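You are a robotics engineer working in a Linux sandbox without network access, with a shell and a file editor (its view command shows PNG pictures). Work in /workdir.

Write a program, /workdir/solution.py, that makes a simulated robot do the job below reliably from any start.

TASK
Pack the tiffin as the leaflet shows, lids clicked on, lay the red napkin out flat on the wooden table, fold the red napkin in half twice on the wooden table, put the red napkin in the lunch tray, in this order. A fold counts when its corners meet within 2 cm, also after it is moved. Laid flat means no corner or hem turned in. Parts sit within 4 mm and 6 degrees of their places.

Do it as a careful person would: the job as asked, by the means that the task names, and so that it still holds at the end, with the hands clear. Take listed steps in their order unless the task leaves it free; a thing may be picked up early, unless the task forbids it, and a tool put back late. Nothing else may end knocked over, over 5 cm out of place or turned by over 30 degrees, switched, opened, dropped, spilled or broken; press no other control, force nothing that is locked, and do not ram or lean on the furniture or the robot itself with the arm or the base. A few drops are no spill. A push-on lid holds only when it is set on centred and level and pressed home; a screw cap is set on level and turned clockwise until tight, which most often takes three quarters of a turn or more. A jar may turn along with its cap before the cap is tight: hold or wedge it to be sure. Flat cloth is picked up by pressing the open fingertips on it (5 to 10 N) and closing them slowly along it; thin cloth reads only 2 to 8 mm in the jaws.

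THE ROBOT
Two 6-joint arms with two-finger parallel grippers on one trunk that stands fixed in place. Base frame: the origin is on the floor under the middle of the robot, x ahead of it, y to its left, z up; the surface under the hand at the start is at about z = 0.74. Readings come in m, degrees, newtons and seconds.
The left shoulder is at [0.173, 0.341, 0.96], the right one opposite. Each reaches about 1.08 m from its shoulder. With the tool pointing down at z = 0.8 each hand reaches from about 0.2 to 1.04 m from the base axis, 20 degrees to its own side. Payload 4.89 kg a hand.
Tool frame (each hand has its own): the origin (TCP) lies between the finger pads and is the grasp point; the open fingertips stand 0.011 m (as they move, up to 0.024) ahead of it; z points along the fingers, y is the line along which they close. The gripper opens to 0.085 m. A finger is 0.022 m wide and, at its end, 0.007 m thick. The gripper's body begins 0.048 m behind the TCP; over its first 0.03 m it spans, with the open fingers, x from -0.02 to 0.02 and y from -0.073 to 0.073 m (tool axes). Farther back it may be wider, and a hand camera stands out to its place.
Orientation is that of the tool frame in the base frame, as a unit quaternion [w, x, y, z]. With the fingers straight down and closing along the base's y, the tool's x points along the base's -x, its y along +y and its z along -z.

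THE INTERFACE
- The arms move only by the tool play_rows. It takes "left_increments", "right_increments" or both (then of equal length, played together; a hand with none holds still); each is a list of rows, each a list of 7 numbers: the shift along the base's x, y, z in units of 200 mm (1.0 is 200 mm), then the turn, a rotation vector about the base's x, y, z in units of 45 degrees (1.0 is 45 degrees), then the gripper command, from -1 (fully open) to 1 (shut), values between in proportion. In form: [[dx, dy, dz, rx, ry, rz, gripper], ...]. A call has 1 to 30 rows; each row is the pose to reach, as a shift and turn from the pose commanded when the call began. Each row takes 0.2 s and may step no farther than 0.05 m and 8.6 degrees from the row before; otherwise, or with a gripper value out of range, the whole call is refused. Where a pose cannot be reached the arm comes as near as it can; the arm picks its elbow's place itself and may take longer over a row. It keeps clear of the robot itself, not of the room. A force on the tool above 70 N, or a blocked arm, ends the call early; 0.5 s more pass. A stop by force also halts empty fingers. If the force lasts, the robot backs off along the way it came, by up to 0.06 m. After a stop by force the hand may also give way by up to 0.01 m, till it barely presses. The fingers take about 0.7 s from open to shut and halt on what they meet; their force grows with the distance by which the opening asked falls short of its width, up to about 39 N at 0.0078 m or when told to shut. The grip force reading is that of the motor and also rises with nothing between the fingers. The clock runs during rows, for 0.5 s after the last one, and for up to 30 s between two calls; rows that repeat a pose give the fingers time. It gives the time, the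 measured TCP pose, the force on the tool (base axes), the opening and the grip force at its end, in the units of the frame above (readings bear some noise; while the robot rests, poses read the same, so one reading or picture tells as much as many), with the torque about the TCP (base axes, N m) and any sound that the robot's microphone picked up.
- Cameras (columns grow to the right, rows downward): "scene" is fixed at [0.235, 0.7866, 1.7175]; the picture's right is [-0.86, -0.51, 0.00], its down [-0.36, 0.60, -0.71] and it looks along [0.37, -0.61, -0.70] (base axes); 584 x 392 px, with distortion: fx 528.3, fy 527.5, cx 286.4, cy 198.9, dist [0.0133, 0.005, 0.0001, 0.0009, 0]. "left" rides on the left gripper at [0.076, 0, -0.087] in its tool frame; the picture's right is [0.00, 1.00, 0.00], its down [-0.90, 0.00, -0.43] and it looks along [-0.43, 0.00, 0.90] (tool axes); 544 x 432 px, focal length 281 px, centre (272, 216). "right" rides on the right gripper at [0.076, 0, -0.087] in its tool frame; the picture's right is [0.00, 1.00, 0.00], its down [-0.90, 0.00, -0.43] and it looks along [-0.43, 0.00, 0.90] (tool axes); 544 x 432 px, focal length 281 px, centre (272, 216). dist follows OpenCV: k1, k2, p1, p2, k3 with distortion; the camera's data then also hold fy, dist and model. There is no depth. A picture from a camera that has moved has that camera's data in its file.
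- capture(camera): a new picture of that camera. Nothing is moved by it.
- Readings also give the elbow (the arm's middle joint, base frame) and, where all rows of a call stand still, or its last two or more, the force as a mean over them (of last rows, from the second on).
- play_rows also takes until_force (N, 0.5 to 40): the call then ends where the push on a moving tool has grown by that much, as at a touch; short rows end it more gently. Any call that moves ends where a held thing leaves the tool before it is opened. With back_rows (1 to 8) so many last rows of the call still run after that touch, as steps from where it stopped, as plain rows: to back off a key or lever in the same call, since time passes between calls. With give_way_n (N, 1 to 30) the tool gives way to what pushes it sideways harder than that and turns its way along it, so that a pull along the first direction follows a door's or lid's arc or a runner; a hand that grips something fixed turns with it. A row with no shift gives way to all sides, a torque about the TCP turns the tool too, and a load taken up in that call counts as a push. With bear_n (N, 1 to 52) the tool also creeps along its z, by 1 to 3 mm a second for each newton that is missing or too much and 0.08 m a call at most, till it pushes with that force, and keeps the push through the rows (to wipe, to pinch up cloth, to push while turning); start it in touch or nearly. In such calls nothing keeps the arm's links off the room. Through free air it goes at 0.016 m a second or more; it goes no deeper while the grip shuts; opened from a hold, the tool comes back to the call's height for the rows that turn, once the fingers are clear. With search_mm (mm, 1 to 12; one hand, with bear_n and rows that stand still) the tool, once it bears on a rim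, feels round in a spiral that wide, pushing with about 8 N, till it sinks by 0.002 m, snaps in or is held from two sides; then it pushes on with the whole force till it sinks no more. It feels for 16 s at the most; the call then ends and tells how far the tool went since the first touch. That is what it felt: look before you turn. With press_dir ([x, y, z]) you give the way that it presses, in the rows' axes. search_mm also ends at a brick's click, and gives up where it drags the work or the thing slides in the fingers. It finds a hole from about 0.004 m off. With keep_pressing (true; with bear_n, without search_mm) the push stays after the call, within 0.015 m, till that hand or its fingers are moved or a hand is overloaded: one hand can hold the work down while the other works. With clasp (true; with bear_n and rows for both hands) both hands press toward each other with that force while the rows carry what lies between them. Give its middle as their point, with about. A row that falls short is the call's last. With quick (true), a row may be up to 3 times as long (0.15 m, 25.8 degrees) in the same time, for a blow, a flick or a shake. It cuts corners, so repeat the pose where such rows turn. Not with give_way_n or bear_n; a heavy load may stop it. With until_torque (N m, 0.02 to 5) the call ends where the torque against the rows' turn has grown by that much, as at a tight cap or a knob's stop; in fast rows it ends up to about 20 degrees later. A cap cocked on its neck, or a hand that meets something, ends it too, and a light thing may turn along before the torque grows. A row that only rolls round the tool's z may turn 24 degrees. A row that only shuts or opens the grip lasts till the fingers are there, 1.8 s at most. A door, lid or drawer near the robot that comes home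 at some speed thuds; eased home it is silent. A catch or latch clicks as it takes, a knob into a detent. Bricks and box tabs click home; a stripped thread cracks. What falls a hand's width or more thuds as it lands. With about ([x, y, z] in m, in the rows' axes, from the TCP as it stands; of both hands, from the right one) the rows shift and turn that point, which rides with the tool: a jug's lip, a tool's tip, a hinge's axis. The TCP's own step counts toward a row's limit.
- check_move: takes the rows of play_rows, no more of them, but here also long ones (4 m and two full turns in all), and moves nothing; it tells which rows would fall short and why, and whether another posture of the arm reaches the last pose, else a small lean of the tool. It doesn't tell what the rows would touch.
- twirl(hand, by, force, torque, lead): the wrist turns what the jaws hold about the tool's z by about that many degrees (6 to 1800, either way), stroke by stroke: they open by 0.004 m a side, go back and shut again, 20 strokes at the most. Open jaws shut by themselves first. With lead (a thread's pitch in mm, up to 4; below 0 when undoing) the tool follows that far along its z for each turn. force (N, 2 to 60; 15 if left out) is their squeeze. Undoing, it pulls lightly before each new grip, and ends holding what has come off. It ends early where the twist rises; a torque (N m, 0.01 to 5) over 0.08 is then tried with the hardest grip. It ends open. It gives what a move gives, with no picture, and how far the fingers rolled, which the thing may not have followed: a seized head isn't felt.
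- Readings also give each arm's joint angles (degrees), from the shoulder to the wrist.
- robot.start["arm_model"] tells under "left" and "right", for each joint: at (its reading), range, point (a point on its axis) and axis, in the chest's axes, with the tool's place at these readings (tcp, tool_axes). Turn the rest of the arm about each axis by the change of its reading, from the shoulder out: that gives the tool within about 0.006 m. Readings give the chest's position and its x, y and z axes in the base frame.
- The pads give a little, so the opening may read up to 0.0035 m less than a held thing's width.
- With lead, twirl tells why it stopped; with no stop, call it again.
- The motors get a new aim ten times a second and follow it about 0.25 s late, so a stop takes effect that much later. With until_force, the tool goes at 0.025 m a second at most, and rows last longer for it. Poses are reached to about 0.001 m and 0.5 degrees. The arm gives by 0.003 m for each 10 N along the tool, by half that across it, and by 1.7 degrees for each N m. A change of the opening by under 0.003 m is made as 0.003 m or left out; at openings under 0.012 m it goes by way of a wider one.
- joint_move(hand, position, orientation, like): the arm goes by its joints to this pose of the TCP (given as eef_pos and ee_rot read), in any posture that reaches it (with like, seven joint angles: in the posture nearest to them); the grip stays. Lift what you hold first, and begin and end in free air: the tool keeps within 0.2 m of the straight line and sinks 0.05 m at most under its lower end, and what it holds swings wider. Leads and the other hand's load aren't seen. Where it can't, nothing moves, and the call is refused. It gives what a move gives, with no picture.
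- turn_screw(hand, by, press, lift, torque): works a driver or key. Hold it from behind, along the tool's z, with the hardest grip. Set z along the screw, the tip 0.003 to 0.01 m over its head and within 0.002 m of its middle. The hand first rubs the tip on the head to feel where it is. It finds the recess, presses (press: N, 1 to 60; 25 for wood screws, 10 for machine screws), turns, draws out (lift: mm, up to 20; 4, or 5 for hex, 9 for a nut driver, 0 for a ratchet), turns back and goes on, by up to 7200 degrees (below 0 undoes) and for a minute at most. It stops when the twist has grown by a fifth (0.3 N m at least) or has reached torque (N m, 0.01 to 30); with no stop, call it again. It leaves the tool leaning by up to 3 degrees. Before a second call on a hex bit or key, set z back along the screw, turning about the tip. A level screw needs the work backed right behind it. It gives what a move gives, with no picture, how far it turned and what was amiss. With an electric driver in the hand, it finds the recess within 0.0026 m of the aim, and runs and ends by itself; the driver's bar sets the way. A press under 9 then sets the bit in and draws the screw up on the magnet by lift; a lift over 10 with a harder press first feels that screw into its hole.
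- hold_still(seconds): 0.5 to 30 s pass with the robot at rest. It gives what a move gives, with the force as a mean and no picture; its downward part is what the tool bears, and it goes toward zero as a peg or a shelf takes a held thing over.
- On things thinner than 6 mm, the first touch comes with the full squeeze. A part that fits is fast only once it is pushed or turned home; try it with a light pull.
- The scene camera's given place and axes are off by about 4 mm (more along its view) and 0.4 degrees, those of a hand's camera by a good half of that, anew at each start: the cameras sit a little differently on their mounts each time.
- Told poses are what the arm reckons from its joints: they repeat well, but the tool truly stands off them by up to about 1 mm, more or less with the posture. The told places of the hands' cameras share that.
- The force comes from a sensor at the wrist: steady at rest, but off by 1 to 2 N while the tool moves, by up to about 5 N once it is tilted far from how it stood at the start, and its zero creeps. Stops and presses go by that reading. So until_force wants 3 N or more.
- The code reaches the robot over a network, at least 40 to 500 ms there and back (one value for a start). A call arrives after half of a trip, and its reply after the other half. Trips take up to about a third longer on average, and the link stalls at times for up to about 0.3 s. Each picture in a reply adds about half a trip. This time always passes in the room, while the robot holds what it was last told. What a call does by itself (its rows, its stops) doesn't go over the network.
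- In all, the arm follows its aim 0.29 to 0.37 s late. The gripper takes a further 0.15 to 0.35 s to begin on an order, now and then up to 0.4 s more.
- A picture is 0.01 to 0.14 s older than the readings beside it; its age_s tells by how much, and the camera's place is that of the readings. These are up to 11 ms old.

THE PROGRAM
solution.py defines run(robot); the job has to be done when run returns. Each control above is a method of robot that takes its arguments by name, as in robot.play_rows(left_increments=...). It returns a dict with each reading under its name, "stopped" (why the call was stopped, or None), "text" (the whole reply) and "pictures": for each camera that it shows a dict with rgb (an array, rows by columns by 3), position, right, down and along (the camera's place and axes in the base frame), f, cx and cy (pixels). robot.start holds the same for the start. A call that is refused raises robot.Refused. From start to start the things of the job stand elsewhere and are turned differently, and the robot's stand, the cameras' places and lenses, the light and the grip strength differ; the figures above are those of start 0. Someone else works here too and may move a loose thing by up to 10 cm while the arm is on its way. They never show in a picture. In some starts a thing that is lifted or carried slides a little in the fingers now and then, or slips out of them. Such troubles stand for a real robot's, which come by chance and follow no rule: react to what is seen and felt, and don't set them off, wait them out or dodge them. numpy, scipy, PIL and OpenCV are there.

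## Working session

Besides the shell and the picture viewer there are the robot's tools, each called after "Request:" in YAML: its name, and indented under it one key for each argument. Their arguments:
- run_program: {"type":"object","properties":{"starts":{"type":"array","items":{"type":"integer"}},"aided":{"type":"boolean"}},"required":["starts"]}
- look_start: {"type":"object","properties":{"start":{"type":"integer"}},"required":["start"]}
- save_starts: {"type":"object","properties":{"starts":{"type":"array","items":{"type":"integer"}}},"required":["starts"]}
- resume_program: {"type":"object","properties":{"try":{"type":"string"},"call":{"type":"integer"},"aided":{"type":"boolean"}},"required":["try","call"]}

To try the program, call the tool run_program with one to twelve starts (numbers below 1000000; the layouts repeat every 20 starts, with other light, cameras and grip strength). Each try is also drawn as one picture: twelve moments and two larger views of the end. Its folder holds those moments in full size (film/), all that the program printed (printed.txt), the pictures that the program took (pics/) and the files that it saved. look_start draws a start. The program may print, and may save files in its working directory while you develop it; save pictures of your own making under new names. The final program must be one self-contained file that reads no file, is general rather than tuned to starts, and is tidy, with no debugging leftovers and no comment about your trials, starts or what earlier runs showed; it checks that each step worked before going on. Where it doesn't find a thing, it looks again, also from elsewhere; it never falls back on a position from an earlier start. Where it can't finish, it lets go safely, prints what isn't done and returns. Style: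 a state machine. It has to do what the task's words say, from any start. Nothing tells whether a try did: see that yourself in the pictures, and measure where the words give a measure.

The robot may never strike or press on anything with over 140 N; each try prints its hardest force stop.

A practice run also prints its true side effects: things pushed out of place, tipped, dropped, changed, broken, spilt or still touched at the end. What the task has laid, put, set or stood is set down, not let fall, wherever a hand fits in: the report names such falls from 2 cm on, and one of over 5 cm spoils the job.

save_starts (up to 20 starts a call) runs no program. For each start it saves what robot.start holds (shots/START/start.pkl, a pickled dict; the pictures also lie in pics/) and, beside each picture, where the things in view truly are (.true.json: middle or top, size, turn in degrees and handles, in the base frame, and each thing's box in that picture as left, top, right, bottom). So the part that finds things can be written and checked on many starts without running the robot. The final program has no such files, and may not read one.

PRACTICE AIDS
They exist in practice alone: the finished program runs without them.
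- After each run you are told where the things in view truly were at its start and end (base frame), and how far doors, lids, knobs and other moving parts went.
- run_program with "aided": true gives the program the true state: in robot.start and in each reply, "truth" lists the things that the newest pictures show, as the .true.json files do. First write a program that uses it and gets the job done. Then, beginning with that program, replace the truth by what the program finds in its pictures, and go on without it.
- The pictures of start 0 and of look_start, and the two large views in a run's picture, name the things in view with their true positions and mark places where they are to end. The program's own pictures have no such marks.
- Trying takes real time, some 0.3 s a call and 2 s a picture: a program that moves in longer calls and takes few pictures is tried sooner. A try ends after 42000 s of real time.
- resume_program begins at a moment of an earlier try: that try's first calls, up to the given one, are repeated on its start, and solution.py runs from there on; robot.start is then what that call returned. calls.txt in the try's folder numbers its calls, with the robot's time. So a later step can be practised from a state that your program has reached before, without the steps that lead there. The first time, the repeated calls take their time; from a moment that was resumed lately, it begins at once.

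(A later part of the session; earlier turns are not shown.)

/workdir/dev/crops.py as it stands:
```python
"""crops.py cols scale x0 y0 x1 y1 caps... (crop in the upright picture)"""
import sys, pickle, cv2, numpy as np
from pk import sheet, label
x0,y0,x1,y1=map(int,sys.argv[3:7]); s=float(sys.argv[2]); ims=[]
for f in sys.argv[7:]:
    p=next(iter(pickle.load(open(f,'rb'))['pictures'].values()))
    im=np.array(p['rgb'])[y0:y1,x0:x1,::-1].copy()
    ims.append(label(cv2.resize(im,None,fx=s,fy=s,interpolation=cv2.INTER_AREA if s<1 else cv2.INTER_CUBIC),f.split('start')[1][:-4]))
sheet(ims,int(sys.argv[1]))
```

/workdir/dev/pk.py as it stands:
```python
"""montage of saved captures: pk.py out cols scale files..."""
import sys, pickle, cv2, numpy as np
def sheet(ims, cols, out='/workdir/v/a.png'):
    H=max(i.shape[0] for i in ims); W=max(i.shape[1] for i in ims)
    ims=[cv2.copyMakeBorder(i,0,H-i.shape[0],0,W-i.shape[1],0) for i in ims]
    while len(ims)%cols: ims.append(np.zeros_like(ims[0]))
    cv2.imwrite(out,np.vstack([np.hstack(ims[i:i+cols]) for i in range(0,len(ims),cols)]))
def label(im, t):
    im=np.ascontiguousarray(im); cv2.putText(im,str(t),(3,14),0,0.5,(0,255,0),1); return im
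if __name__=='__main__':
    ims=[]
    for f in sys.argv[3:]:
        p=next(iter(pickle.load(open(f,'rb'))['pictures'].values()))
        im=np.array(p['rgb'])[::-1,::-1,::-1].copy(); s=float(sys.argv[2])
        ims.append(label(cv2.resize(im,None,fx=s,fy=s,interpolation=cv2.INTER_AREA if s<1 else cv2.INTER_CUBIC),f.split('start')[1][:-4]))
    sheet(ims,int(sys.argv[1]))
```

Request:
run_program:
  starts: [0,1,2,3,4,5,6,7,8,9,16,11]
  aided: true

```text
start 0: the program ran to its end; ended at 207 s after 129 calls; force stops 0; side effects: none; picture: runs/047_start0/film.png
truly, at the start (base frame, m): bottom tiffin tin middle [0.676, 0.269, 0.771], turned -90.0 degrees; mini mayo tub middle [0.575, 0.343, 0.762], turned 104.0 degrees; cooling ring middle [0.681, 0.401, 0.758], turned -90.0 degrees; cutlet tin middle [0.814, 0.269, 0.773], turned -90.0 degrees; white tub lid middle [0.556, 0.26, 0.755], turned -48.0 degrees; tiffin lid middle [0.814, 0.399, 0.765], turned -90.0 degrees; red napkin middle [0.734, 0.007, 0.754], its own corners [[0.901, 0.091, 0.741], [0.894, -0.089, 0.744], [0.569, -0.078, 0.741], [0.573, 0.087, 0.742]], 40% lying open; wooden table top [0.892, 0.005, 0.74], turned -90.0 degrees; lunch tray top [0.665, -0.324, 0.744], turned -89.0 degrees; lunch tray middle [0.665, -0.324, 0.749], turned -89.0 degrees
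truly, at the end (base frame, m): bottom tiffin tin middle [0.676, 0.269, 0.771], turned -90.0 degrees; mini mayo tub middle [0.575, 0.343, 0.762], turned 104.0 degrees; cooling ring middle [0.681, 0.401, 0.758], turned -90.0 degrees; cutlet tin middle [0.814, 0.269, 0.773], turned -90.0 degrees; white tub lid middle [0.556, 0.26, 0.755], turned -48.0 degrees; tiffin lid middle [0.814, 0.399, 0.765], turned -90.0 degrees; red napkin middle [0.651, -0.046, 0.75], its own corners [[0.728, 0.053, 0.741], [0.739, -0.046, 0.755], [0.681, -0.022, 0.741], [0.709, 0.05, 0.741]], 27% lying open; wooden table top [0.892, 0.005, 0.74], turned -90.0 degrees; lunch tray top [0.665, -0.324, 0.744], turned -89.0 degrees; lunch tray middle [0.665, -0.324, 0.749], turned -89.0 degrees; tiffin leaflet middle [1.081, 0.125, 0.873], turned -90.0 degrees; tiffin board middle [0.706, 0.333, 0.744], turned -90.0 degrees

start 1: the program ran to its end; ended at 244 s after 124 calls; force stops 0; side effects: none; picture: runs/047_start1/film.png
truly, at the start (base frame, m): bottom tiffin tin middle [0.576, 0.119, 0.771], turned -90.0 degrees; mini mayo tub middle [0.446, 0.218, 0.762], turned -34.0 degrees; cooling ring middle [0.581, 0.251, 0.758], turned -90.0 degrees; cutlet tin middle [0.714, 0.119, 0.773], turned -90.0 degrees; white tub lid middle [0.471, 0.113, 0.755], turned 20.0 degrees; tiffin lid middle [0.714, 0.249, 0.765], turned -90.0 degrees; red napkin middle [0.634, -0.143, 0.754], its own corners [[0.801, -0.059, 0.741], [0.794, -0.238, 0.744], [0.469, -0.228, 0.741], [0.473, -0.063, 0.742]], 40% lying open; wooden table top [0.793, -0.145, 0.74], turned -90.0 degrees; lunch tray top [0.591, -0.473, 0.744], turned -90.0 degrees; tiffin board middle [0.606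, 0.183, 0.744], turned -90.0 degrees; lunch tray middle [0.591, -0.473, 0.749], turned -90.0 degrees; tiffin leaflet middle [0.981, -0.025, 0.873], turned -90.0 degrees
truly, at the end (base frame, m): bottom tiffin tin middle [0.576, 0.119, 0.771], turned -90.0 degrees; mini mayo tub middle [0.446, 0.218, 0.762], turned -34.0 degrees; cooling ring middle [0.581, 0.251, 0.758], turned -90.0 degrees; cutlet tin middle [0.714, 0.119, 0.773], turned -90.0 degrees; white tub lid middle [0.471, 0.113, 0.755], turned 20.0 degrees; tiffin lid middle [0.714, 0.249, 0.765], turned -90.0 degrees; red napkin middle [0.558, -0.196, 0.745], its own corners [[0.634, -0.091, 0.741], [0.683, -0.181, 0.741], [0.596, -0.187, 0.741], [0.619, -0.089, 0.741]], 30% lying open; wooden table top [0.793, -0.145, 0.74], turned -90.0 degrees; lunch tray top [0.591, -0.473, 0.744], turned -90.0 degrees; lunch tray middle [0.591, -0.473, 0.749], turned -90.0 degrees; tiffin leaflet middle [0.981, -0.025, 0.873], turned -90.0 degrees; tiffin board middle [0.606, 0.183, 0.744], turned -90.0 degrees

start 2: the program ran to its end; ended at 214 s after 129 calls; force stops 0; side effects: none; picture: runs/047_start2/film.png
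truly, at the start (base frame, m): bottom tiffin tin middle [0.626, 0.169, 0.771], turned -90.0 degrees; mini mayo tub middle [0.539, 0.349, 0.762], turned -172.0 degrees; cooling ring middle [0.631, 0.301, 0.758], turned -90.0 degrees; cutlet tin middle [0.764, 0.169, 0.773], turned -90.0 degrees; white tub lid middle [0.492, 0.264, 0.755], turned -20.0 degrees; tiffin lid middle [0.764, 0.299, 0.765], turned -90.0 degrees; red napkin middle [0.684, -0.093, 0.754], its own corners [[0.851, -0.009, 0.741], [0.844, -0.188, 0.744], [0.519, -0.178, 0.741], [0.523, -0.013, 0.742]], 40% lying open; lunch tray top [0.641, -0.423, 0.744], turned -90.0 degrees; tiffin board middle [0.656, 0.233, 0.744], turned -90.0 degrees; lunch tray middle [0.641, -0.423, 0.749], turned -90.0 degrees
truly, at the end (base frame, m): bottom tiffin tin middle [0.626, 0.169, 0.771], turned -90.0 degrees; mini mayo tub middle [0.539, 0.349, 0.762], turned -172.0 degrees; cooling ring middle [0.631, 0.301, 0.758], turned -90.0 degrees; cutlet tin middle [0.764, 0.169, 0.773], turned -90.0 degrees; white tub lid middle [0.492, 0.264, 0.755], turned -20.0 degrees; tiffin lid middle [0.764, 0.299, 0.765], turned -90.0 degrees; red napkin middle [0.583, -0.129, 0.743], its own corners [[0.667, -0.038, 0.741], [0.667, -0.044, 0.741], [0.682, -0.058, 0.741], [0.651, -0.042, 0.741]], 26% lying open; wooden table top [0.843, -0.095, 0.74], turned -90.0 degrees; lunch tray top [0.641, -0.423, 0.744], turned -90.0 degrees; lunch tray middle [0.641, -0.423, 0.749], turned -90.0 degrees; tiffin leaflet middle [1.031, 0.025, 0.873], turned -90.0 degrees; tiffin board middle [0.656, 0.233, 0.744], turned -90.0 degrees

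start 3: the program ran to its end; ended at 197 s after 123 calls; force stops 0; side effects: none; picture: runs/047_start3/film.png
truly, at the start (base frame, m): bottom tiffin tin middle [0.576, 0.169, 0.771], turned -90.0 degrees; mini mayo tub middle [0.46, 0.103, 0.76], turned 32.0 degrees; cooling ring middle [0.581, 0.301, 0.758], turned -90.0 degrees; cutlet tin middle [0.714, 0.169, 0.773], turned -90.0 degrees; white tub lid middle [0.443, 0.223, 0.755], turned 40.0 degrees; tiffin lid middle [0.714, 0.299, 0.765], turned -90.0 degrees; red napkin middle [0.634, -0.093, 0.754], its own corners [[0.801, -0.009, 0.741], [0.794, -0.189, 0.744], [0.469, -0.178, 0.741], [0.473, -0.013, 0.742]], 40% lying open; wooden table top [0.792, -0.095, 0.74], turned -90.0 degrees; lunch tray top [0.591, -0.423, 0.744], turned -90.0 degrees; tiffin board middle [0.606, 0.233, 0.744], turned -90.0 degrees; lunch tray middle [0.591, -0.423, 0.749], turned -90.0 degrees; tiffin leaflet middle [0.981, 0.025, 0.873], turned -90.0 degrees
truly, at the end (base frame, m): bottom tiffin tin middle [0.576, 0.169, 0.771], turned -90.0 degrees; mini mayo tub middle [0.46, 0.103, 0.76], turned 32.0 degrees; cooling ring middle [0.581, 0.301, 0.758], turned -90.0 degrees; cutlet tin middle [0.714, 0.169, 0.773], turned -90.0 degrees; white tub lid middle [0.443, 0.223, 0.755], turned 40.0 degrees; tiffin lid middle [0.714, 0.299, 0.765], turned -90.0 degrees; red napkin middle [0.532, -0.134, 0.746], its own corners [[0.617, -0.044, 0.741], [0.615, -0.05, 0.741], [0.632, -0.063, 0.743], [0.597, -0.042, 0.741]], 26% lying open; wooden table top [0.792, -0.095, 0.74], turned -90.0 degrees; lunch tray top [0.591, -0.423, 0.744], turned -90.0 degrees; lunch tray middle [0.591, -0.423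, 0.749], turned -90.0 degrees; tiffin leaflet middle [0.981, 0.025, 0.873], turned -90.0 degrees; tiffin board middle [0.606, 0.233, 0.744], turned -90.0 degrees

start 4: the program ran to its end; ended at 170 s after 94 calls; force stops 0; side effects: lunch napkin is still touched; picture: runs/047_start4/film.png
truly, at the start (base frame, m): bottom tiffin tin middle [0.724, 0.168, 0.771], turned -91.0 degrees; mini mayo tub middle [0.609, 0.326, 0.762], turned 130.0 degrees; cooling ring middle [0.732, 0.3, 0.758], turned -91.0 degrees; cutlet tin middle [0.862, 0.166, 0.773], turned -91.0 degrees; white tub lid middle [0.597, 0.097, 0.751], turned -172.0 degrees; tiffin lid middle [0.864, 0.296, 0.765], turned -91.0 degrees; red napkin middle [0.784, -0.093, 0.754], its own corners [[0.951, -0.009, 0.741], [0.944, -0.189, 0.744], [0.619, -0.178, 0.741], [0.623, -0.013, 0.742]], 40% lying open; wooden table top [0.942, -0.095, 0.74], turned -90.0 degrees; lunch tray top [0.741, -0.423, 0.744], turned -90.0 degrees; tiffin board middle [0.755, 0.232, 0.744], turned -91.0 degrees
truly, at the end (base frame, m): bottom tiffin tin middle [0.724, 0.168, 0.771], turned -91.0 degrees; mini mayo tub middle [0.609, 0.326, 0.762], turned 130.0 degrees; cooling ring middle [0.732, 0.3, 0.758], turned -91.0 degrees; cutlet tin middle [0.862, 0.166, 0.773], turned -91.0 degrees; white tub lid middle [0.597, 0.097, 0.751], turned -172.0 degrees; tiffin lid middle [0.864, 0.296, 0.765], turned -91.0 degrees; red napkin middle [0.743, -0.129, 0.744], its own corners [[0.925, -0.044, 0.741], [0.919, -0.043, 0.741], [0.562, -0.051, 0.741], [0.569, -0.042, 0.749]], 48% lying open; wooden table top [0.942, -0.095, 0.74], turned -90.0 degrees; lunch tray top [0.741, -0.423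, 0.744], turned -90.0 degrees; lunch tray middle [0.741, -0.423, 0.749], turned -90.0 degrees; tiffin leaflet middle [1.131, 0.025, 0.873], turned -90.0 degrees
fold_once a hand cannot get to where it should

start 5: the program ran to its end; ended at 234 s after 129 calls; force stops 0; side effects: none; picture: runs/047_start5/film.png
truly, at the start (base frame, m): bottom tiffin tin middle [0.726, 0.277, 0.771], turned -90.0 degrees; mini mayo tub middle [0.581, 0.424, 0.759], turned 161.0 degrees; cooling ring middle [0.731, 0.409, 0.758], turned -90.0 degrees; cutlet tin middle [0.864, 0.277, 0.773], turned -90.0 degrees; white tub lid middle [0.592, 0.307, 0.755], turned -14.0 degrees; tiffin lid middle [0.864, 0.407, 0.765], turned -90.0 degrees; red napkin middle [0.784, 0.007, 0.754], its own corners [[0.951, 0.091, 0.741], [0.944, -0.089, 0.744], [0.619, -0.078, 0.741], [0.623, 0.087, 0.742]], 40% lying open; wooden table top [0.942, 0.005, 0.74], turned -90.0 degrees; lunch tray top [0.741, -0.323, 0.744], turned -90.0 degrees; lunch tray middle [0.741, -0.323, 0.749], turned -90.0 degrees; tiffin board middle [0.756, 0.341, 0.744], turned -90.0 degrees
truly, at the end (base frame, m): bottom tiffin tin middle [0.726, 0.277, 0.771], turned -90.0 degrees; mini mayo tub middle [0.581, 0.424, 0.759], turned 161.0 degrees; cooling ring middle [0.731, 0.409, 0.758], turned -90.0 degrees; cutlet tin middle [0.864, 0.277, 0.773], turned -90.0 degrees; white tub lid middle [0.592, 0.307, 0.755], turned -14.0 degrees; tiffin lid middle [0.864, 0.407, 0.765], turned -90.0 degrees; red napkin middle [0.703, -0.05, 0.749], its own corners [[0.782, 0.056, 0.741], [0.813, -0.026, 0.742], [0.734, -0.026, 0.74], [0.754, 0.042, 0.74]], 29% lying open; wooden table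 top [0.942, 0.005, 0.74], turned -90.0 degrees; lunch tray top [0.741, -0.323, 0.744], turned -90.0 degrees; lunch tray middle [0.741, -0.323, 0.749], turned -90.0 degrees; tiffin leaflet middle [1.131, 0.125, 0.873], turned -90.0 degrees; tiffin board middle [0.756, 0.341, 0.744], turned -90.0 degrees

start 6: the program ran to its end; ended at 214 s after 129 calls; force stops 0; side effects: none; picture: runs/047_start6/film.png
truly, at the start (base frame, m): bottom tiffin tin middle [0.626, 0.219, 0.771], turned -90.0 degrees; mini mayo tub middle [0.507, 0.302, 0.762], turned -4.0 degrees; cooling ring middle [0.631, 0.351, 0.758], turned -90.0 degrees; cutlet tin middle [0.764, 0.219, 0.773], turned -90.0 degrees; white tub lid middle [0.507, 0.149, 0.752], turned -59.0 degrees; tiffin lid middle [0.764, 0.349, 0.765], turned -90.0 degrees; red napkin middle [0.684, -0.043, 0.754], its own corners [[0.851, 0.041, 0.741], [0.844, -0.139, 0.744], [0.519, -0.128, 0.741], [0.523, 0.037, 0.742]], 40% lying open; wooden table top [0.842, -0.045, 0.74], turned -90.0 degrees; lunch tray top [0.641, -0.373, 0.744], turned -90.0 degrees; tiffin board middle [0.656, 0.283, 0.744], turned -90.0 degrees; lunch tray middle [0.641, -0.373, 0.749], turned -90.0 degrees; tiffin leaflet middle [1.031, 0.075, 0.873], turned -90.0 degrees
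truly, at the end (base frame, m): bottom tiffin tin middle [0.626, 0.219, 0.771], turned -90.0 degrees; mini mayo tub middle [0.507, 0.302, 0.762], turned -4.0 degrees; cooling ring middle [0.631, 0.351, 0.758], turned -90.0 degrees; cutlet tin middle [0.764, 0.219, 0.773], turned -90.0 degrees; white tub lid middle [0.507, 0.149, 0.752], turned -59.0 degrees; tiffin lid middle [0.764, 0.349, 0.765], turned -90.0 degrees; red napkin middle [0.605, -0.099, 0.746], its own corners [[0.683, 0.007, 0.741], [0.718, -0.078, 0.741], [0.638, -0.086, 0.74], [0.665, 0.007, 0.741]], 29% lying open; wooden table top [0.842, -0.045, 0.74], turned -90.0 degrees; lunch tray top [0.641, -0.373, 0.744], turned -90.0 degrees; lunch tray middle [0.641, -0.373, 0.749], turned -90.0 degrees; tiffin leaflet middle [1.031, 0.075, 0.873], turned -90.0 degrees; tiffin board middle [0.656, 0.283, 0.744], turned -90.0 degrees

start 7: the program ran to its end; ended at 215 s after 131 calls; force stops 0; side effects: none; picture: runs/047_start7/film.png
truly, at the start (base frame, m): bottom tiffin tin middle [0.623, 0.177, 0.771], turned -90.0 degrees; mini mayo tub middle [0.519, 0.22, 0.762], turned -166.0 degrees; cooling ring middle [0.628, 0.309, 0.758], turned -90.0 degrees; cutlet tin middle [0.761, 0.177, 0.773], turned -90.0 degrees; white tub lid middle [0.524, 0.099, 0.751], turned 71.0 degrees; tiffin lid middle [0.761, 0.307, 0.765], turned -90.0 degrees; red napkin middle [0.684, -0.093, 0.754], its own corners [[0.851, -0.009, 0.741], [0.844, -0.188, 0.744], [0.519, -0.178, 0.741], [0.523, -0.013, 0.742]], 40% lying open; wooden table top [0.843, -0.095, 0.74], turned -90.0 degrees; lunch tray top [0.619, -0.427, 0.744], turned -92.0 degrees; tiffin board middle [0.653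, 0.241, 0.744], turned -90.0 degrees; lunch tray middle [0.619, -0.427, 0.749], turned -92.0 degrees
truly, at the end (base frame, m): bottom tiffin tin middle [0.623, 0.177, 0.771], turned -90.0 degrees; mini mayo tub middle [0.519, 0.22, 0.762], turned -166.0 degrees; cooling ring middle [0.628, 0.309, 0.758], turned -90.0 degrees; cutlet tin middle [0.761, 0.177, 0.773], turned -90.0 degrees; white tub lid middle [0.524, 0.099, 0.751], turned 71.0 degrees; red napkin middle [0.604, -0.161, 0.75], its own corners [[0.681, -0.061, 0.741], [0.665, -0.182, 0.769], [0.675, -0.137, 0.741], [0.673, -0.068, 0.741]], 27% lying open; wooden table top [0.843, -0.095, 0.74], turned -90.0 degrees; lunch tray top [0.619, -0.427, 0.744], turned -92.0 degrees; lunch tray middle [0.619, -0.427, 0.749], turned -92.0 degrees; tiffin leaflet middle [1.031, 0.025, 0.873], turned -90.0 degrees

start 8: the program ran to its end; ended at 237 s after 129 calls; force stops 0; side effects: none; picture: runs/047_start8/film.png
truly, at the start (base frame, m): bottom tiffin tin middle [0.626, 0.169, 0.771], turned -90.0 degrees; mini mayo tub middle [0.48, 0.306, 0.759], turned 49.0 degrees; cooling ring middle [0.631, 0.301, 0.758], turned -90.0 degrees; cutlet tin middle [0.764, 0.169, 0.773], turned -90.0 degrees; white tub lid middle [0.511, 0.09, 0.751], turned 173.0 degrees; tiffin lid middle [0.764, 0.299, 0.765], turned -90.0 degrees; red napkin middle [0.684, -0.093, 0.754], its own corners [[0.851, -0.009, 0.741], [0.844, -0.188, 0.744], [0.519, -0.178, 0.741], [0.523, -0.013, 0.742]], 40% lying open; wooden table top [0.843, -0.095, 0.74], turned -90.0 degrees; lunch tray top [0.641, -0.423, 0.744], turned -90.0 degrees; lunch tray middle [0.641, -0.423, 0.749], turned -90.0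 degrees; tiffin board middle [0.656, 0.233, 0.744], turned -90.0 degrees
truly, at the end (base frame, m): bottom tiffin tin middle [0.626, 0.169, 0.771], turned -90.0 degrees; mini mayo tub middle [0.48, 0.306, 0.759], turned 49.0 degrees; cooling ring middle [0.631, 0.301, 0.758], turned -90.0 degrees; cutlet tin middle [0.764, 0.169, 0.773], turned -90.0 degrees; white tub lid middle [0.511, 0.09, 0.751], turned 173.0 degrees; tiffin lid middle [0.764, 0.299, 0.765], turned -90.0 degrees; red napkin middle [0.583, -0.129, 0.743], its own corners [[0.665, -0.038, 0.741], [0.668, -0.045, 0.742], [0.681, -0.053, 0.741], [0.656, -0.044, 0.741]], 27% lying open; wooden table top [0.843, -0.095, 0.74], turned -90.0 degrees; lunch tray top [0.641, -0.423, 0.744], turned -90.0 degrees; lunch tray middle [0.641, -0.423, 0.749], turned -90.0 degrees; tiffin leaflet middle [1.031, 0.025, 0.873], turned -90.0 degrees; tiffin board middle [0.656, 0.233, 0.744], turned -90.0 degrees

start 9: the program ran to its end; ended at 203 s after 131 calls; force stops 0; side effects: none; picture: runs/047_start9/film.png
truly, at the start (base frame, m): bottom tiffin tin middle [0.526, 0.319, 0.771], turned -90.0 degrees; mini mayo tub middle [0.425, 0.401, 0.762], turned -75.0 degrees; cooling ring middle [0.531, 0.451, 0.758], turned -90.0 degrees; cutlet tin middle [0.664, 0.319, 0.773], turned -90.0 degrees; white tub lid middle [0.389, 0.257, 0.751], turned -57.0 degrees; tiffin lid middle [0.664, 0.449, 0.765], turned -90.0 degrees; red napkin middle [0.584, 0.057, 0.754], its own corners [[0.751, 0.141, 0.741], [0.744, -0.039, 0.744], [0.419, -0.028, 0.741], [0.423, 0.137, 0.742]], 40% lying open; wooden table top [0.742, 0.055, 0.74], turned -90.0 degrees; lunch tray top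 [0.541, -0.273, 0.744], turned -90.0 degrees; tiffin board middle [0.556, 0.383, 0.744], turned -90.0 degrees; lunch tray middle [0.541, -0.273, 0.749], turned -90.0 degrees; tiffin leaflet middle [0.931, 0.175, 0.873], turned -90.0 degrees
truly, at the end (base frame, m): bottom tiffin tin middle [0.526, 0.319, 0.771], turned -90.0 degrees; mini mayo tub middle [0.425, 0.401, 0.762], turned -75.0 degrees; cooling ring middle [0.531, 0.451, 0.758], turned -90.0 degrees; cutlet tin middle [0.664, 0.319, 0.773], turned -90.0 degrees; white tub lid middle [0.389, 0.257, 0.751], turned -57.0 degrees; tiffin lid middle [0.664, 0.449, 0.765], turned -90.0 degrees; red napkin middle [0.482, 0.016, 0.744], its own corners [[0.565, 0.104, 0.744], [0.564, 0.107, 0.741], [0.583, 0.087, 0.741], [0.547, 0.102, 0.741]], 27% lying open; wooden table top [0.742, 0.055, 0.74], turned -90.0 degrees; lunch tray top [0.541, -0.273, 0.744], turned -90.0 degrees; lunch tray middle [0.541, -0.273, 0.749], turned -90.0 degrees; tiffin leaflet middle [0.931, 0.175, 0.873], turned -90.0 degrees; tiffin board middle [0.556, 0.383, 0.744], turned -90.0 degrees

start 16: the program ran to its end; ended at 215 s after 128 calls; force stops 0; side effects: none; picture: runs/047_start16/film.png
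truly, at the start (base frame, m): bottom tiffin tin middle [0.599, 0.126, 0.771], turned -49.0 degrees; mini mayo tub middle [0.543, 0.335, 0.762], turned -146.0 degrees; cooling ring middle [0.681, 0.301, 0.758], turned -90.0 degrees; cutlet tin middle [0.814, 0.169, 0.773], turned -90.0 degrees; white tub lid middle [0.556, 0.25, 0.755], turned 65.0 degrees; tiffin lid middle [0.814, 0.299, 0.765], turned -90.0 degrees; red napkin middle [0.734, -0.093, 0.754], its own corners [[0.901, -0.009, 0.741], [0.894, -0.188, 0.744], [0.569, -0.178, 0.741], [0.573, -0.013, 0.742]], 40% lying open; wooden table top [0.893, -0.095, 0.74], turned -90.0 degrees; lunch tray top [0.691, -0.423, 0.744], turned -90.0 degrees; lunch tray middle [0.691, -0.423, 0.749], turned -90.0 degrees; tiffin board middle [0.706, 0.233, 0.744], turned -90.0 degrees
truly, at the end (base frame, m): bottom tiffin tin middle [0.599, 0.126, 0.771], turned -49.0 degrees; mini mayo tub middle [0.543, 0.335, 0.762], turned -146.0 degrees; cooling ring middle [0.681, 0.301, 0.758], turned -90.0 degrees; cutlet tin middle [0.814, 0.169, 0.773], turned -90.0 degrees; white tub lid middle [0.556, 0.25, 0.755], turned 65.0 degrees; tiffin lid middle [0.814, 0.299, 0.765], turned -90.0 degrees; red napkin middle [0.624, -0.137, 0.749], its own corners [[0.714, -0.037, 0.741], [0.748, -0.074, 0.741], [0.643, -0.052, 0.742], [0.636, -0.036, 0.741]], 29% lying open; wooden table top [0.893, -0.095, 0.74], turned -90.0 degrees; lunch tray top [0.691, -0.423, 0.744], turned -90.0 degrees; lunch tray middle [0.691, -0.423, 0.749], turned -90.0 degrees; tiffin board middle [0.706, 0.233, 0.744], turned -90.0 degrees; tiffin leaflet middle [1.081, 0.025, 0.873], turned -90.0 degrees

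start 11: the program ran to its end; ended at 219 s after 127 calls; force stops 0; side effects: none; picture: runs/047_start11/film.png
truly, at the start (base frame, m): bottom tiffin tin middle [0.577, 0.217, 0.771], turned -87.0 degrees; mini mayo tub middle [0.472, 0.372, 0.762], turned -89.0 degrees; cooling ring middle [0.575, 0.349, 0.758], turned -87.0 degrees; cutlet tin middle [0.715, 0.224, 0.773], turned -87.0 degrees; white tub lid middle [0.438, 0.252, 0.754], turned 176.0 degrees; tiffin lid middle [0.708, 0.354, 0.765], turned -87.0 degrees; red napkin middle [0.634, -0.043, 0.754], its own corners [[0.801, 0.041, 0.741], [0.794, -0.138, 0.744], [0.469, -0.128, 0.741], [0.473, 0.037, 0.742]], 40% lying open; wooden table top [0.793, -0.045, 0.74], turned -90.0 degrees; lunch tray top [0.591, -0.373, 0.744], turned -90.0 degrees; tiffin board middle [0.604, 0.282, 0.744], turned -87.0 degrees; lunch tray middle [0.591, -0.373, 0.749], turned -90.0 degrees; tiffin leaflet middle [0.981, 0.075, 0.873], turned -90.0 degrees
truly, at the end (base frame, m): bottom tiffin tin middle [0.577, 0.217, 0.771], turned -87.0 degrees; mini mayo tub middle [0.472, 0.372, 0.762], turned -89.0 degrees; cooling ring middle [0.575, 0.349, 0.758], turned -87.0 degrees; cutlet tin middle [0.715, 0.224, 0.773], turned -87.0 degrees; white tub lid middle [0.438, 0.252, 0.754], turned 176.0 degrees; red napkin middle [0.556, -0.102, 0.749], its own corners [[0.63, 0.006, 0.741], [0.664, -0.094, 0.741], [0.608, -0.069, 0.741], [0.627, -0.008, 0.741]], 30% lying open; wooden table top [0.793, -0.045, 0.74], turned -90.0 degrees; lunch tray top [0.591, -0.373, 0.744], turned -90.0 degrees; lunch tray middle [0.591, -0.373, 0.749], turned -90.0 degrees; tiffin leaflet middle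 [0.981, 0.075, 0.873], turned -90.0 degrees; tiffin board middle [0.604, 0.282, 0.744], turned -87.0 degrees
```

```bash
cd /workdir && cat > dev/f.sh <<'E'
#!/bin/bash
# f.sh "from-regex" [run]: compact log from the first line that matches
cd /workdir; n=$(ls runs | tail -1 | cut -d_ -f1); for d in $(ls -dv runs/${2:-$n}_*); do echo "== ${d#*_} $(grep -m1 '^ K' $d/log.txt)"; sed -n "/$1/,\$p" $d/log.txt | grep -E "${3:-SEEN|PEEK|^[^ ]}" | sed -e 's/.*| TRUE/ SEEN/' -e 's/ PEEK//' -e 's/ open [0-9.]*//' -e 's/ call / c/' -e 's/ pic / p/' -e 's/gaps //'; done
E
chmod +x dev/f.sh; dev/f.sh "PEEK down1" 047 "SEEN|PEEK (up2|down2)|^[^ ]"; tail -8 runs/047_start4/log.txt | cut -c1-170
```

```text
== start0  K {'seq': 0.02}
 SEEN 373,63,1 369,64,1 12,62,1 19,62,7 top 11 PAIRS 4 9 p30 c101
 up2 194,55,22 212,-9,1 153,-10,1 181,49,25 top 207 SPREAD 80 0.0019 0.0026 p33 c117
 down2 229,59,1 240,-41,16 182,-16,1 210,56,1 top 33 DIAG -14 0.0019 0.0026 p34 c121
 SEEN 229,59,1 240,-40,15 182,-16,1 210,56,1 top 33 DIAG -13 p36 c129
== start1  K {}
 SEEN 373,63,1 369,65,1 12,63,1 17,62,7 top 10 PAIRS 4 8 p30 c102
 up2 199,59,22 221,-2,1 154,-25,1 172,53,26 top 203 SPREAD 98 0.002 0.0036 p32 c112
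 down2 232,64,1 280,-26,1 194,-32,1 217,66,1 top 33 DIAG -8 0.002 0.0036 p33 c116
 SEEN 232,64,1 281,-26,1 194,-32,1 217,66,1 top 31 DIAG -9 p35 c124
== start2  K {'seq': 0.02, 'gap2': 0.07, 'f2': 7}
 SEEN 376,58,1 373,53,1 16,58,1 20,59,9 top 21 PAIRS 6 9 p30 c101
 up2 205,61,39 204,56,38 193,44,23 185,57,50 top 220 SPREAD 31 0.0032 0.004 p33 c117
 down2 216,70,1 216,64,1 231,50,1 200,66,1 top 40 SPREAD 35 0.0032 0.0036 p34 c121
 SEEN 216,70,1 216,64,1 231,50,1 200,66,1 top 19 SPREAD 35 p36 c129
== start3  K {'gap2': 0.07, 'f2': 7}
 SEEN 369,63,2 364,60,1 6,46,1 13,58,7 top 16 PAIRS 6 15 p30 c101
 up2 200,58,38 199,45,37 196,33,23 168,57,47 top 217 SPREAD 44 0.0027 0.0023 p32 c111
 down2 217,63,1 214,57,1 230,44,3 196,65,1 top 39 SPREAD 40 0.0027 0.0023 p33 c115
 SEEN 216,63,1 214,57,1 231,44,3 196,65,1 top 31 SPREAD 41 p35 c123
== start4  K {'scoop': 1}
== start5  K {'seq': 0.01, 'in2': 0.018}
 SEEN 373,63,1 370,64,1 14,38,1 19,55,26 top 26 PAIRS 3 31 p30 c101
 up2 212,60,28 211,0,1 155,-26,1 169,50,26 top 207 PAIRS 66 81 0.0019 0.0029 p33 c117
 down2 231,61,1 262,-21,2 184,-21,0 204,47,0 top 37 SPREAD 95 0.0019 0.0029 p34 c121
 SEEN 232,61,1 263,-21,2 184,-21,0 204,47,0 top 37 SPREAD 95 p36 c129
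== start6  K {'seq': 0.02}
 SEEN 374,63,1 369,65,1 12,63,1 20,59,10 top 10 PAIRS 5 13 p30 c101
 up2 193,58,23 206,4,1 153,-29,1 174,48,26 top 206 SPREAD 98 0.0019 0.0028 p33 c117
 down2 232,64,1 266,-20,1 187,-28,0 214,65,1 top 30 DIAG 3 0.0019 0.0028 p34 c121
 SEEN 232,65,1 267,-20,1 187,-28,0 214,65,1 top 30 DIAG 3 p36 c129
== start7  K {}
 SEEN 372,61,1 363,64,1 10,25,1 18,60,3 top 25 PAIRS 9 36 p34 c109
 up2 200,55,23 231,-13,1 166,-8,1 172,49,26 top 204 SPREAD 89 0.0021 0.0039 p36 c119
 down2 231,62,1 216,-60,29 224,-14,1 223,55,1 top 38 DIAG -42 0.0021 0.0036 p37 c123
 SEEN 231,62,1 215,-59,29 225,-14,1 223,55,1 top 39 DIAG -41 p39 c131
== start8  K {'seq': 0.02, 'gap2': 0.07, 'f2': 7}
 SEEN 373,63,1 372,58,1 15,63,1 18,60,9 top 13 PAIRS 5 9 p30 c101
 up2 208,60,39 208,53,36 204,43,23 178,53,41 top 219 SPREAD 33 0.0032 0.0024 p33 c117
 down2 215,70,1 218,62,2 230,54,1 206,63,1 top 39 SPREAD 26 0.0032 0.0024 p34 c121
 SEEN 214,69,1 217,62,2 230,54,1 205,63,1 top 18 SPREAD 27 p36 c129
== start9  K {'gap2': 0.07, 'f2': 7}
 SEEN 379,49,3 368,58,1 12,57,1 24,60,7 top 27 PAIRS 14 14 p33 c108
 up2 203,55,41 203,58,42 195,41,25 170,54,51 top 219 SPREAD 38 0.0033 0.0033 p35 c119
 down2 214,63,4 213,65,1 232,46,1 196,61,1 top 41 SPREAD 39 0.0033 0.0033 p36 c123
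 SEEN 214,63,4 213,66,1 232,46,1 196,61,1 top 31 SPREAD 39 p38 c131
== start11  K {'seq': 0.01, 'in2': 0.018}
 SEEN 375,58,4 354,47,1 14,63,1 21,61,7 top 18 PAIRS 24 9 p29 c99
 up2 193,59,23 212,-14,1 162,2,1 184,49,25 top 205 SPREAD 79 0.0021 0.0028 p32 c115
 down2 229,68,1 263,-32,1 207,-7,1 226,54,1 top 35 DIAG -15 0.0021 0.0028 p33 c119
 SEEN 229,68,1 263,-32,1 207,-7,1 226,54,1 top 34 DIAG -15 p35 c127
== start16  K {'scoop': 1}
 SEEN 373,63,1 366,63,1 9,49,1 17,57,9 top 19 PAIRS 7 14 p30 c106
 up2 229,63,48 211,16,1 137,49,60 119,64,75 top 203 PAIRS 69 28 0.0021 0.0023 p32 c116
 down2 215,71,1 249,35,1 144,57,2 137,73,1 top 46 PAIRS 50 17 0.0021 0.0023 p33 c120
 SEEN 215,72,1 249,35,1 144,57,2 137,73,1 top 35 PAIRS 50 17 p35 c128
      t=163.6 r p=[0.9021, -0.0929, 0.8941] e=[ 0.4 -0.9  0.3] F=[0.2, -1.0, 0.0] g=0.0024/4.0    
      t=167.6 l p=[0.581, -0.2106, 0.7853] e=[-0.8 14.5 12.3] F=[0.7, -0.2, -0.8] g=0.002/32.8    REACH
      t=167.6 r p=[0.9014, -0.2143, 0.7837] e=[-0.3 10.3  9.8] F=[0.5, -1.0, 0.2] g=0.0024/4.2    REACH
      t=168.7 l p=[0.5803, -0.2115, 0.7844] e=[-1.5 13.6 11.4] F=[0.6, 0.1, -1.1] g=0.002/32.3    REACH
      t=168.7 r p=[0.902, -0.2189, 0.7792] e=[0.3 5.7 5.3] F=[0.0, -1.1, 0.3] g=0.0024/3.9    REACH
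      t=169.7 l p=[0.5803, -0.2117, 0.7829] e=[-1.5 13.4  9.9] F=[0.7, 0.6, -0.3] g=0.002/32.7    REACH
      t=169.7 r p=[0.902, -0.2212, 0.7763] e=[0.3 3.4 2.4] F=[0.1, -1.3, 0.0] g=0.0024/4.6    REACH
fold_once a hand cannot get to where it should
```

```bash
cd /workdir && dev/f.sh "PEEK down1" 047 "PEEK pinch2" | grep -A2 -E "start(0|1|2|3|8|9) " | grep -v "^--"; python3 dev/crops.py 3 3 190 200 360 330 runs/047_start0/cap_033.pkl runs/047_start1/cap_032.pkl runs/047_start6/cap_033.pkl runs/047_start2/cap_033.pkl runs/047_start3/cap_032.pkl runs/047_start8/cap_033.pkl runs/047_start2/cap_034.pkl runs/047_start3/cap_033.pkl runs/047_start8/cap_034.pkl
```

```text
== start0  K {'seq': 0.02}
 pinch2 371,47,1 368,50,1 14,44,1 22,45,7 top 34 PAIRS 4 10 0.0397 0.0026 p32 c110
 pinch2 358,59,1 365,51,1 20,49,1 37,56,7 top 34 PAIRS 11 19 0.0019 0.0026 p33 c115
== start1  K {}
 pinch2 356,64,1 361,60,1 22,58,1 34,61,7 top 20 PAIRS 6 14 0.002 0.0036 p32 c110
== start2  K {'seq': 0.02, 'gap2': 0.07, 'f2': 7}
 pinch2 370,31,1 367,28,1 20,29,1 25,30,9 top 46 PAIRS 4 9 0.072 0.004 p32 c110
 pinch2 343,54,1 342,50,1 44,49,1 66,55,8 top 46 PAIRS 4 24 0.0036 0.004 p33 c115
== start3  K {'gap2': 0.07, 'f2': 7}
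 pinch2 335,64,1 334,59,1 35,50,1 45,56,8 top 33 PAIRS 5 14 0.0027 0.0027 p32 c109
== start4  K {'scoop': 1}
== start8  K {'seq': 0.02, 'gap2': 0.07, 'f2': 7}
 pinch2 368,33,1 367,30,1 21,34,1 25,32,9 top 47 PAIRS 3 9 0.0704 0.0024 p32 c110
 pinch2 344,55,1 344,51,1 36,49,1 54,56,9 top 47 PAIRS 4 21 0.0032 0.0024 p33 c115
== start9  K {'gap2': 0.07, 'f2': 7}
 pinch2 344,57,4 343,61,1 42,53,1 57,56,7 top 36 PAIRS 5 16 0.0033 0.0033 p35 c117
== start11  K {'seq': 0.01, 'in2': 0.018}
```

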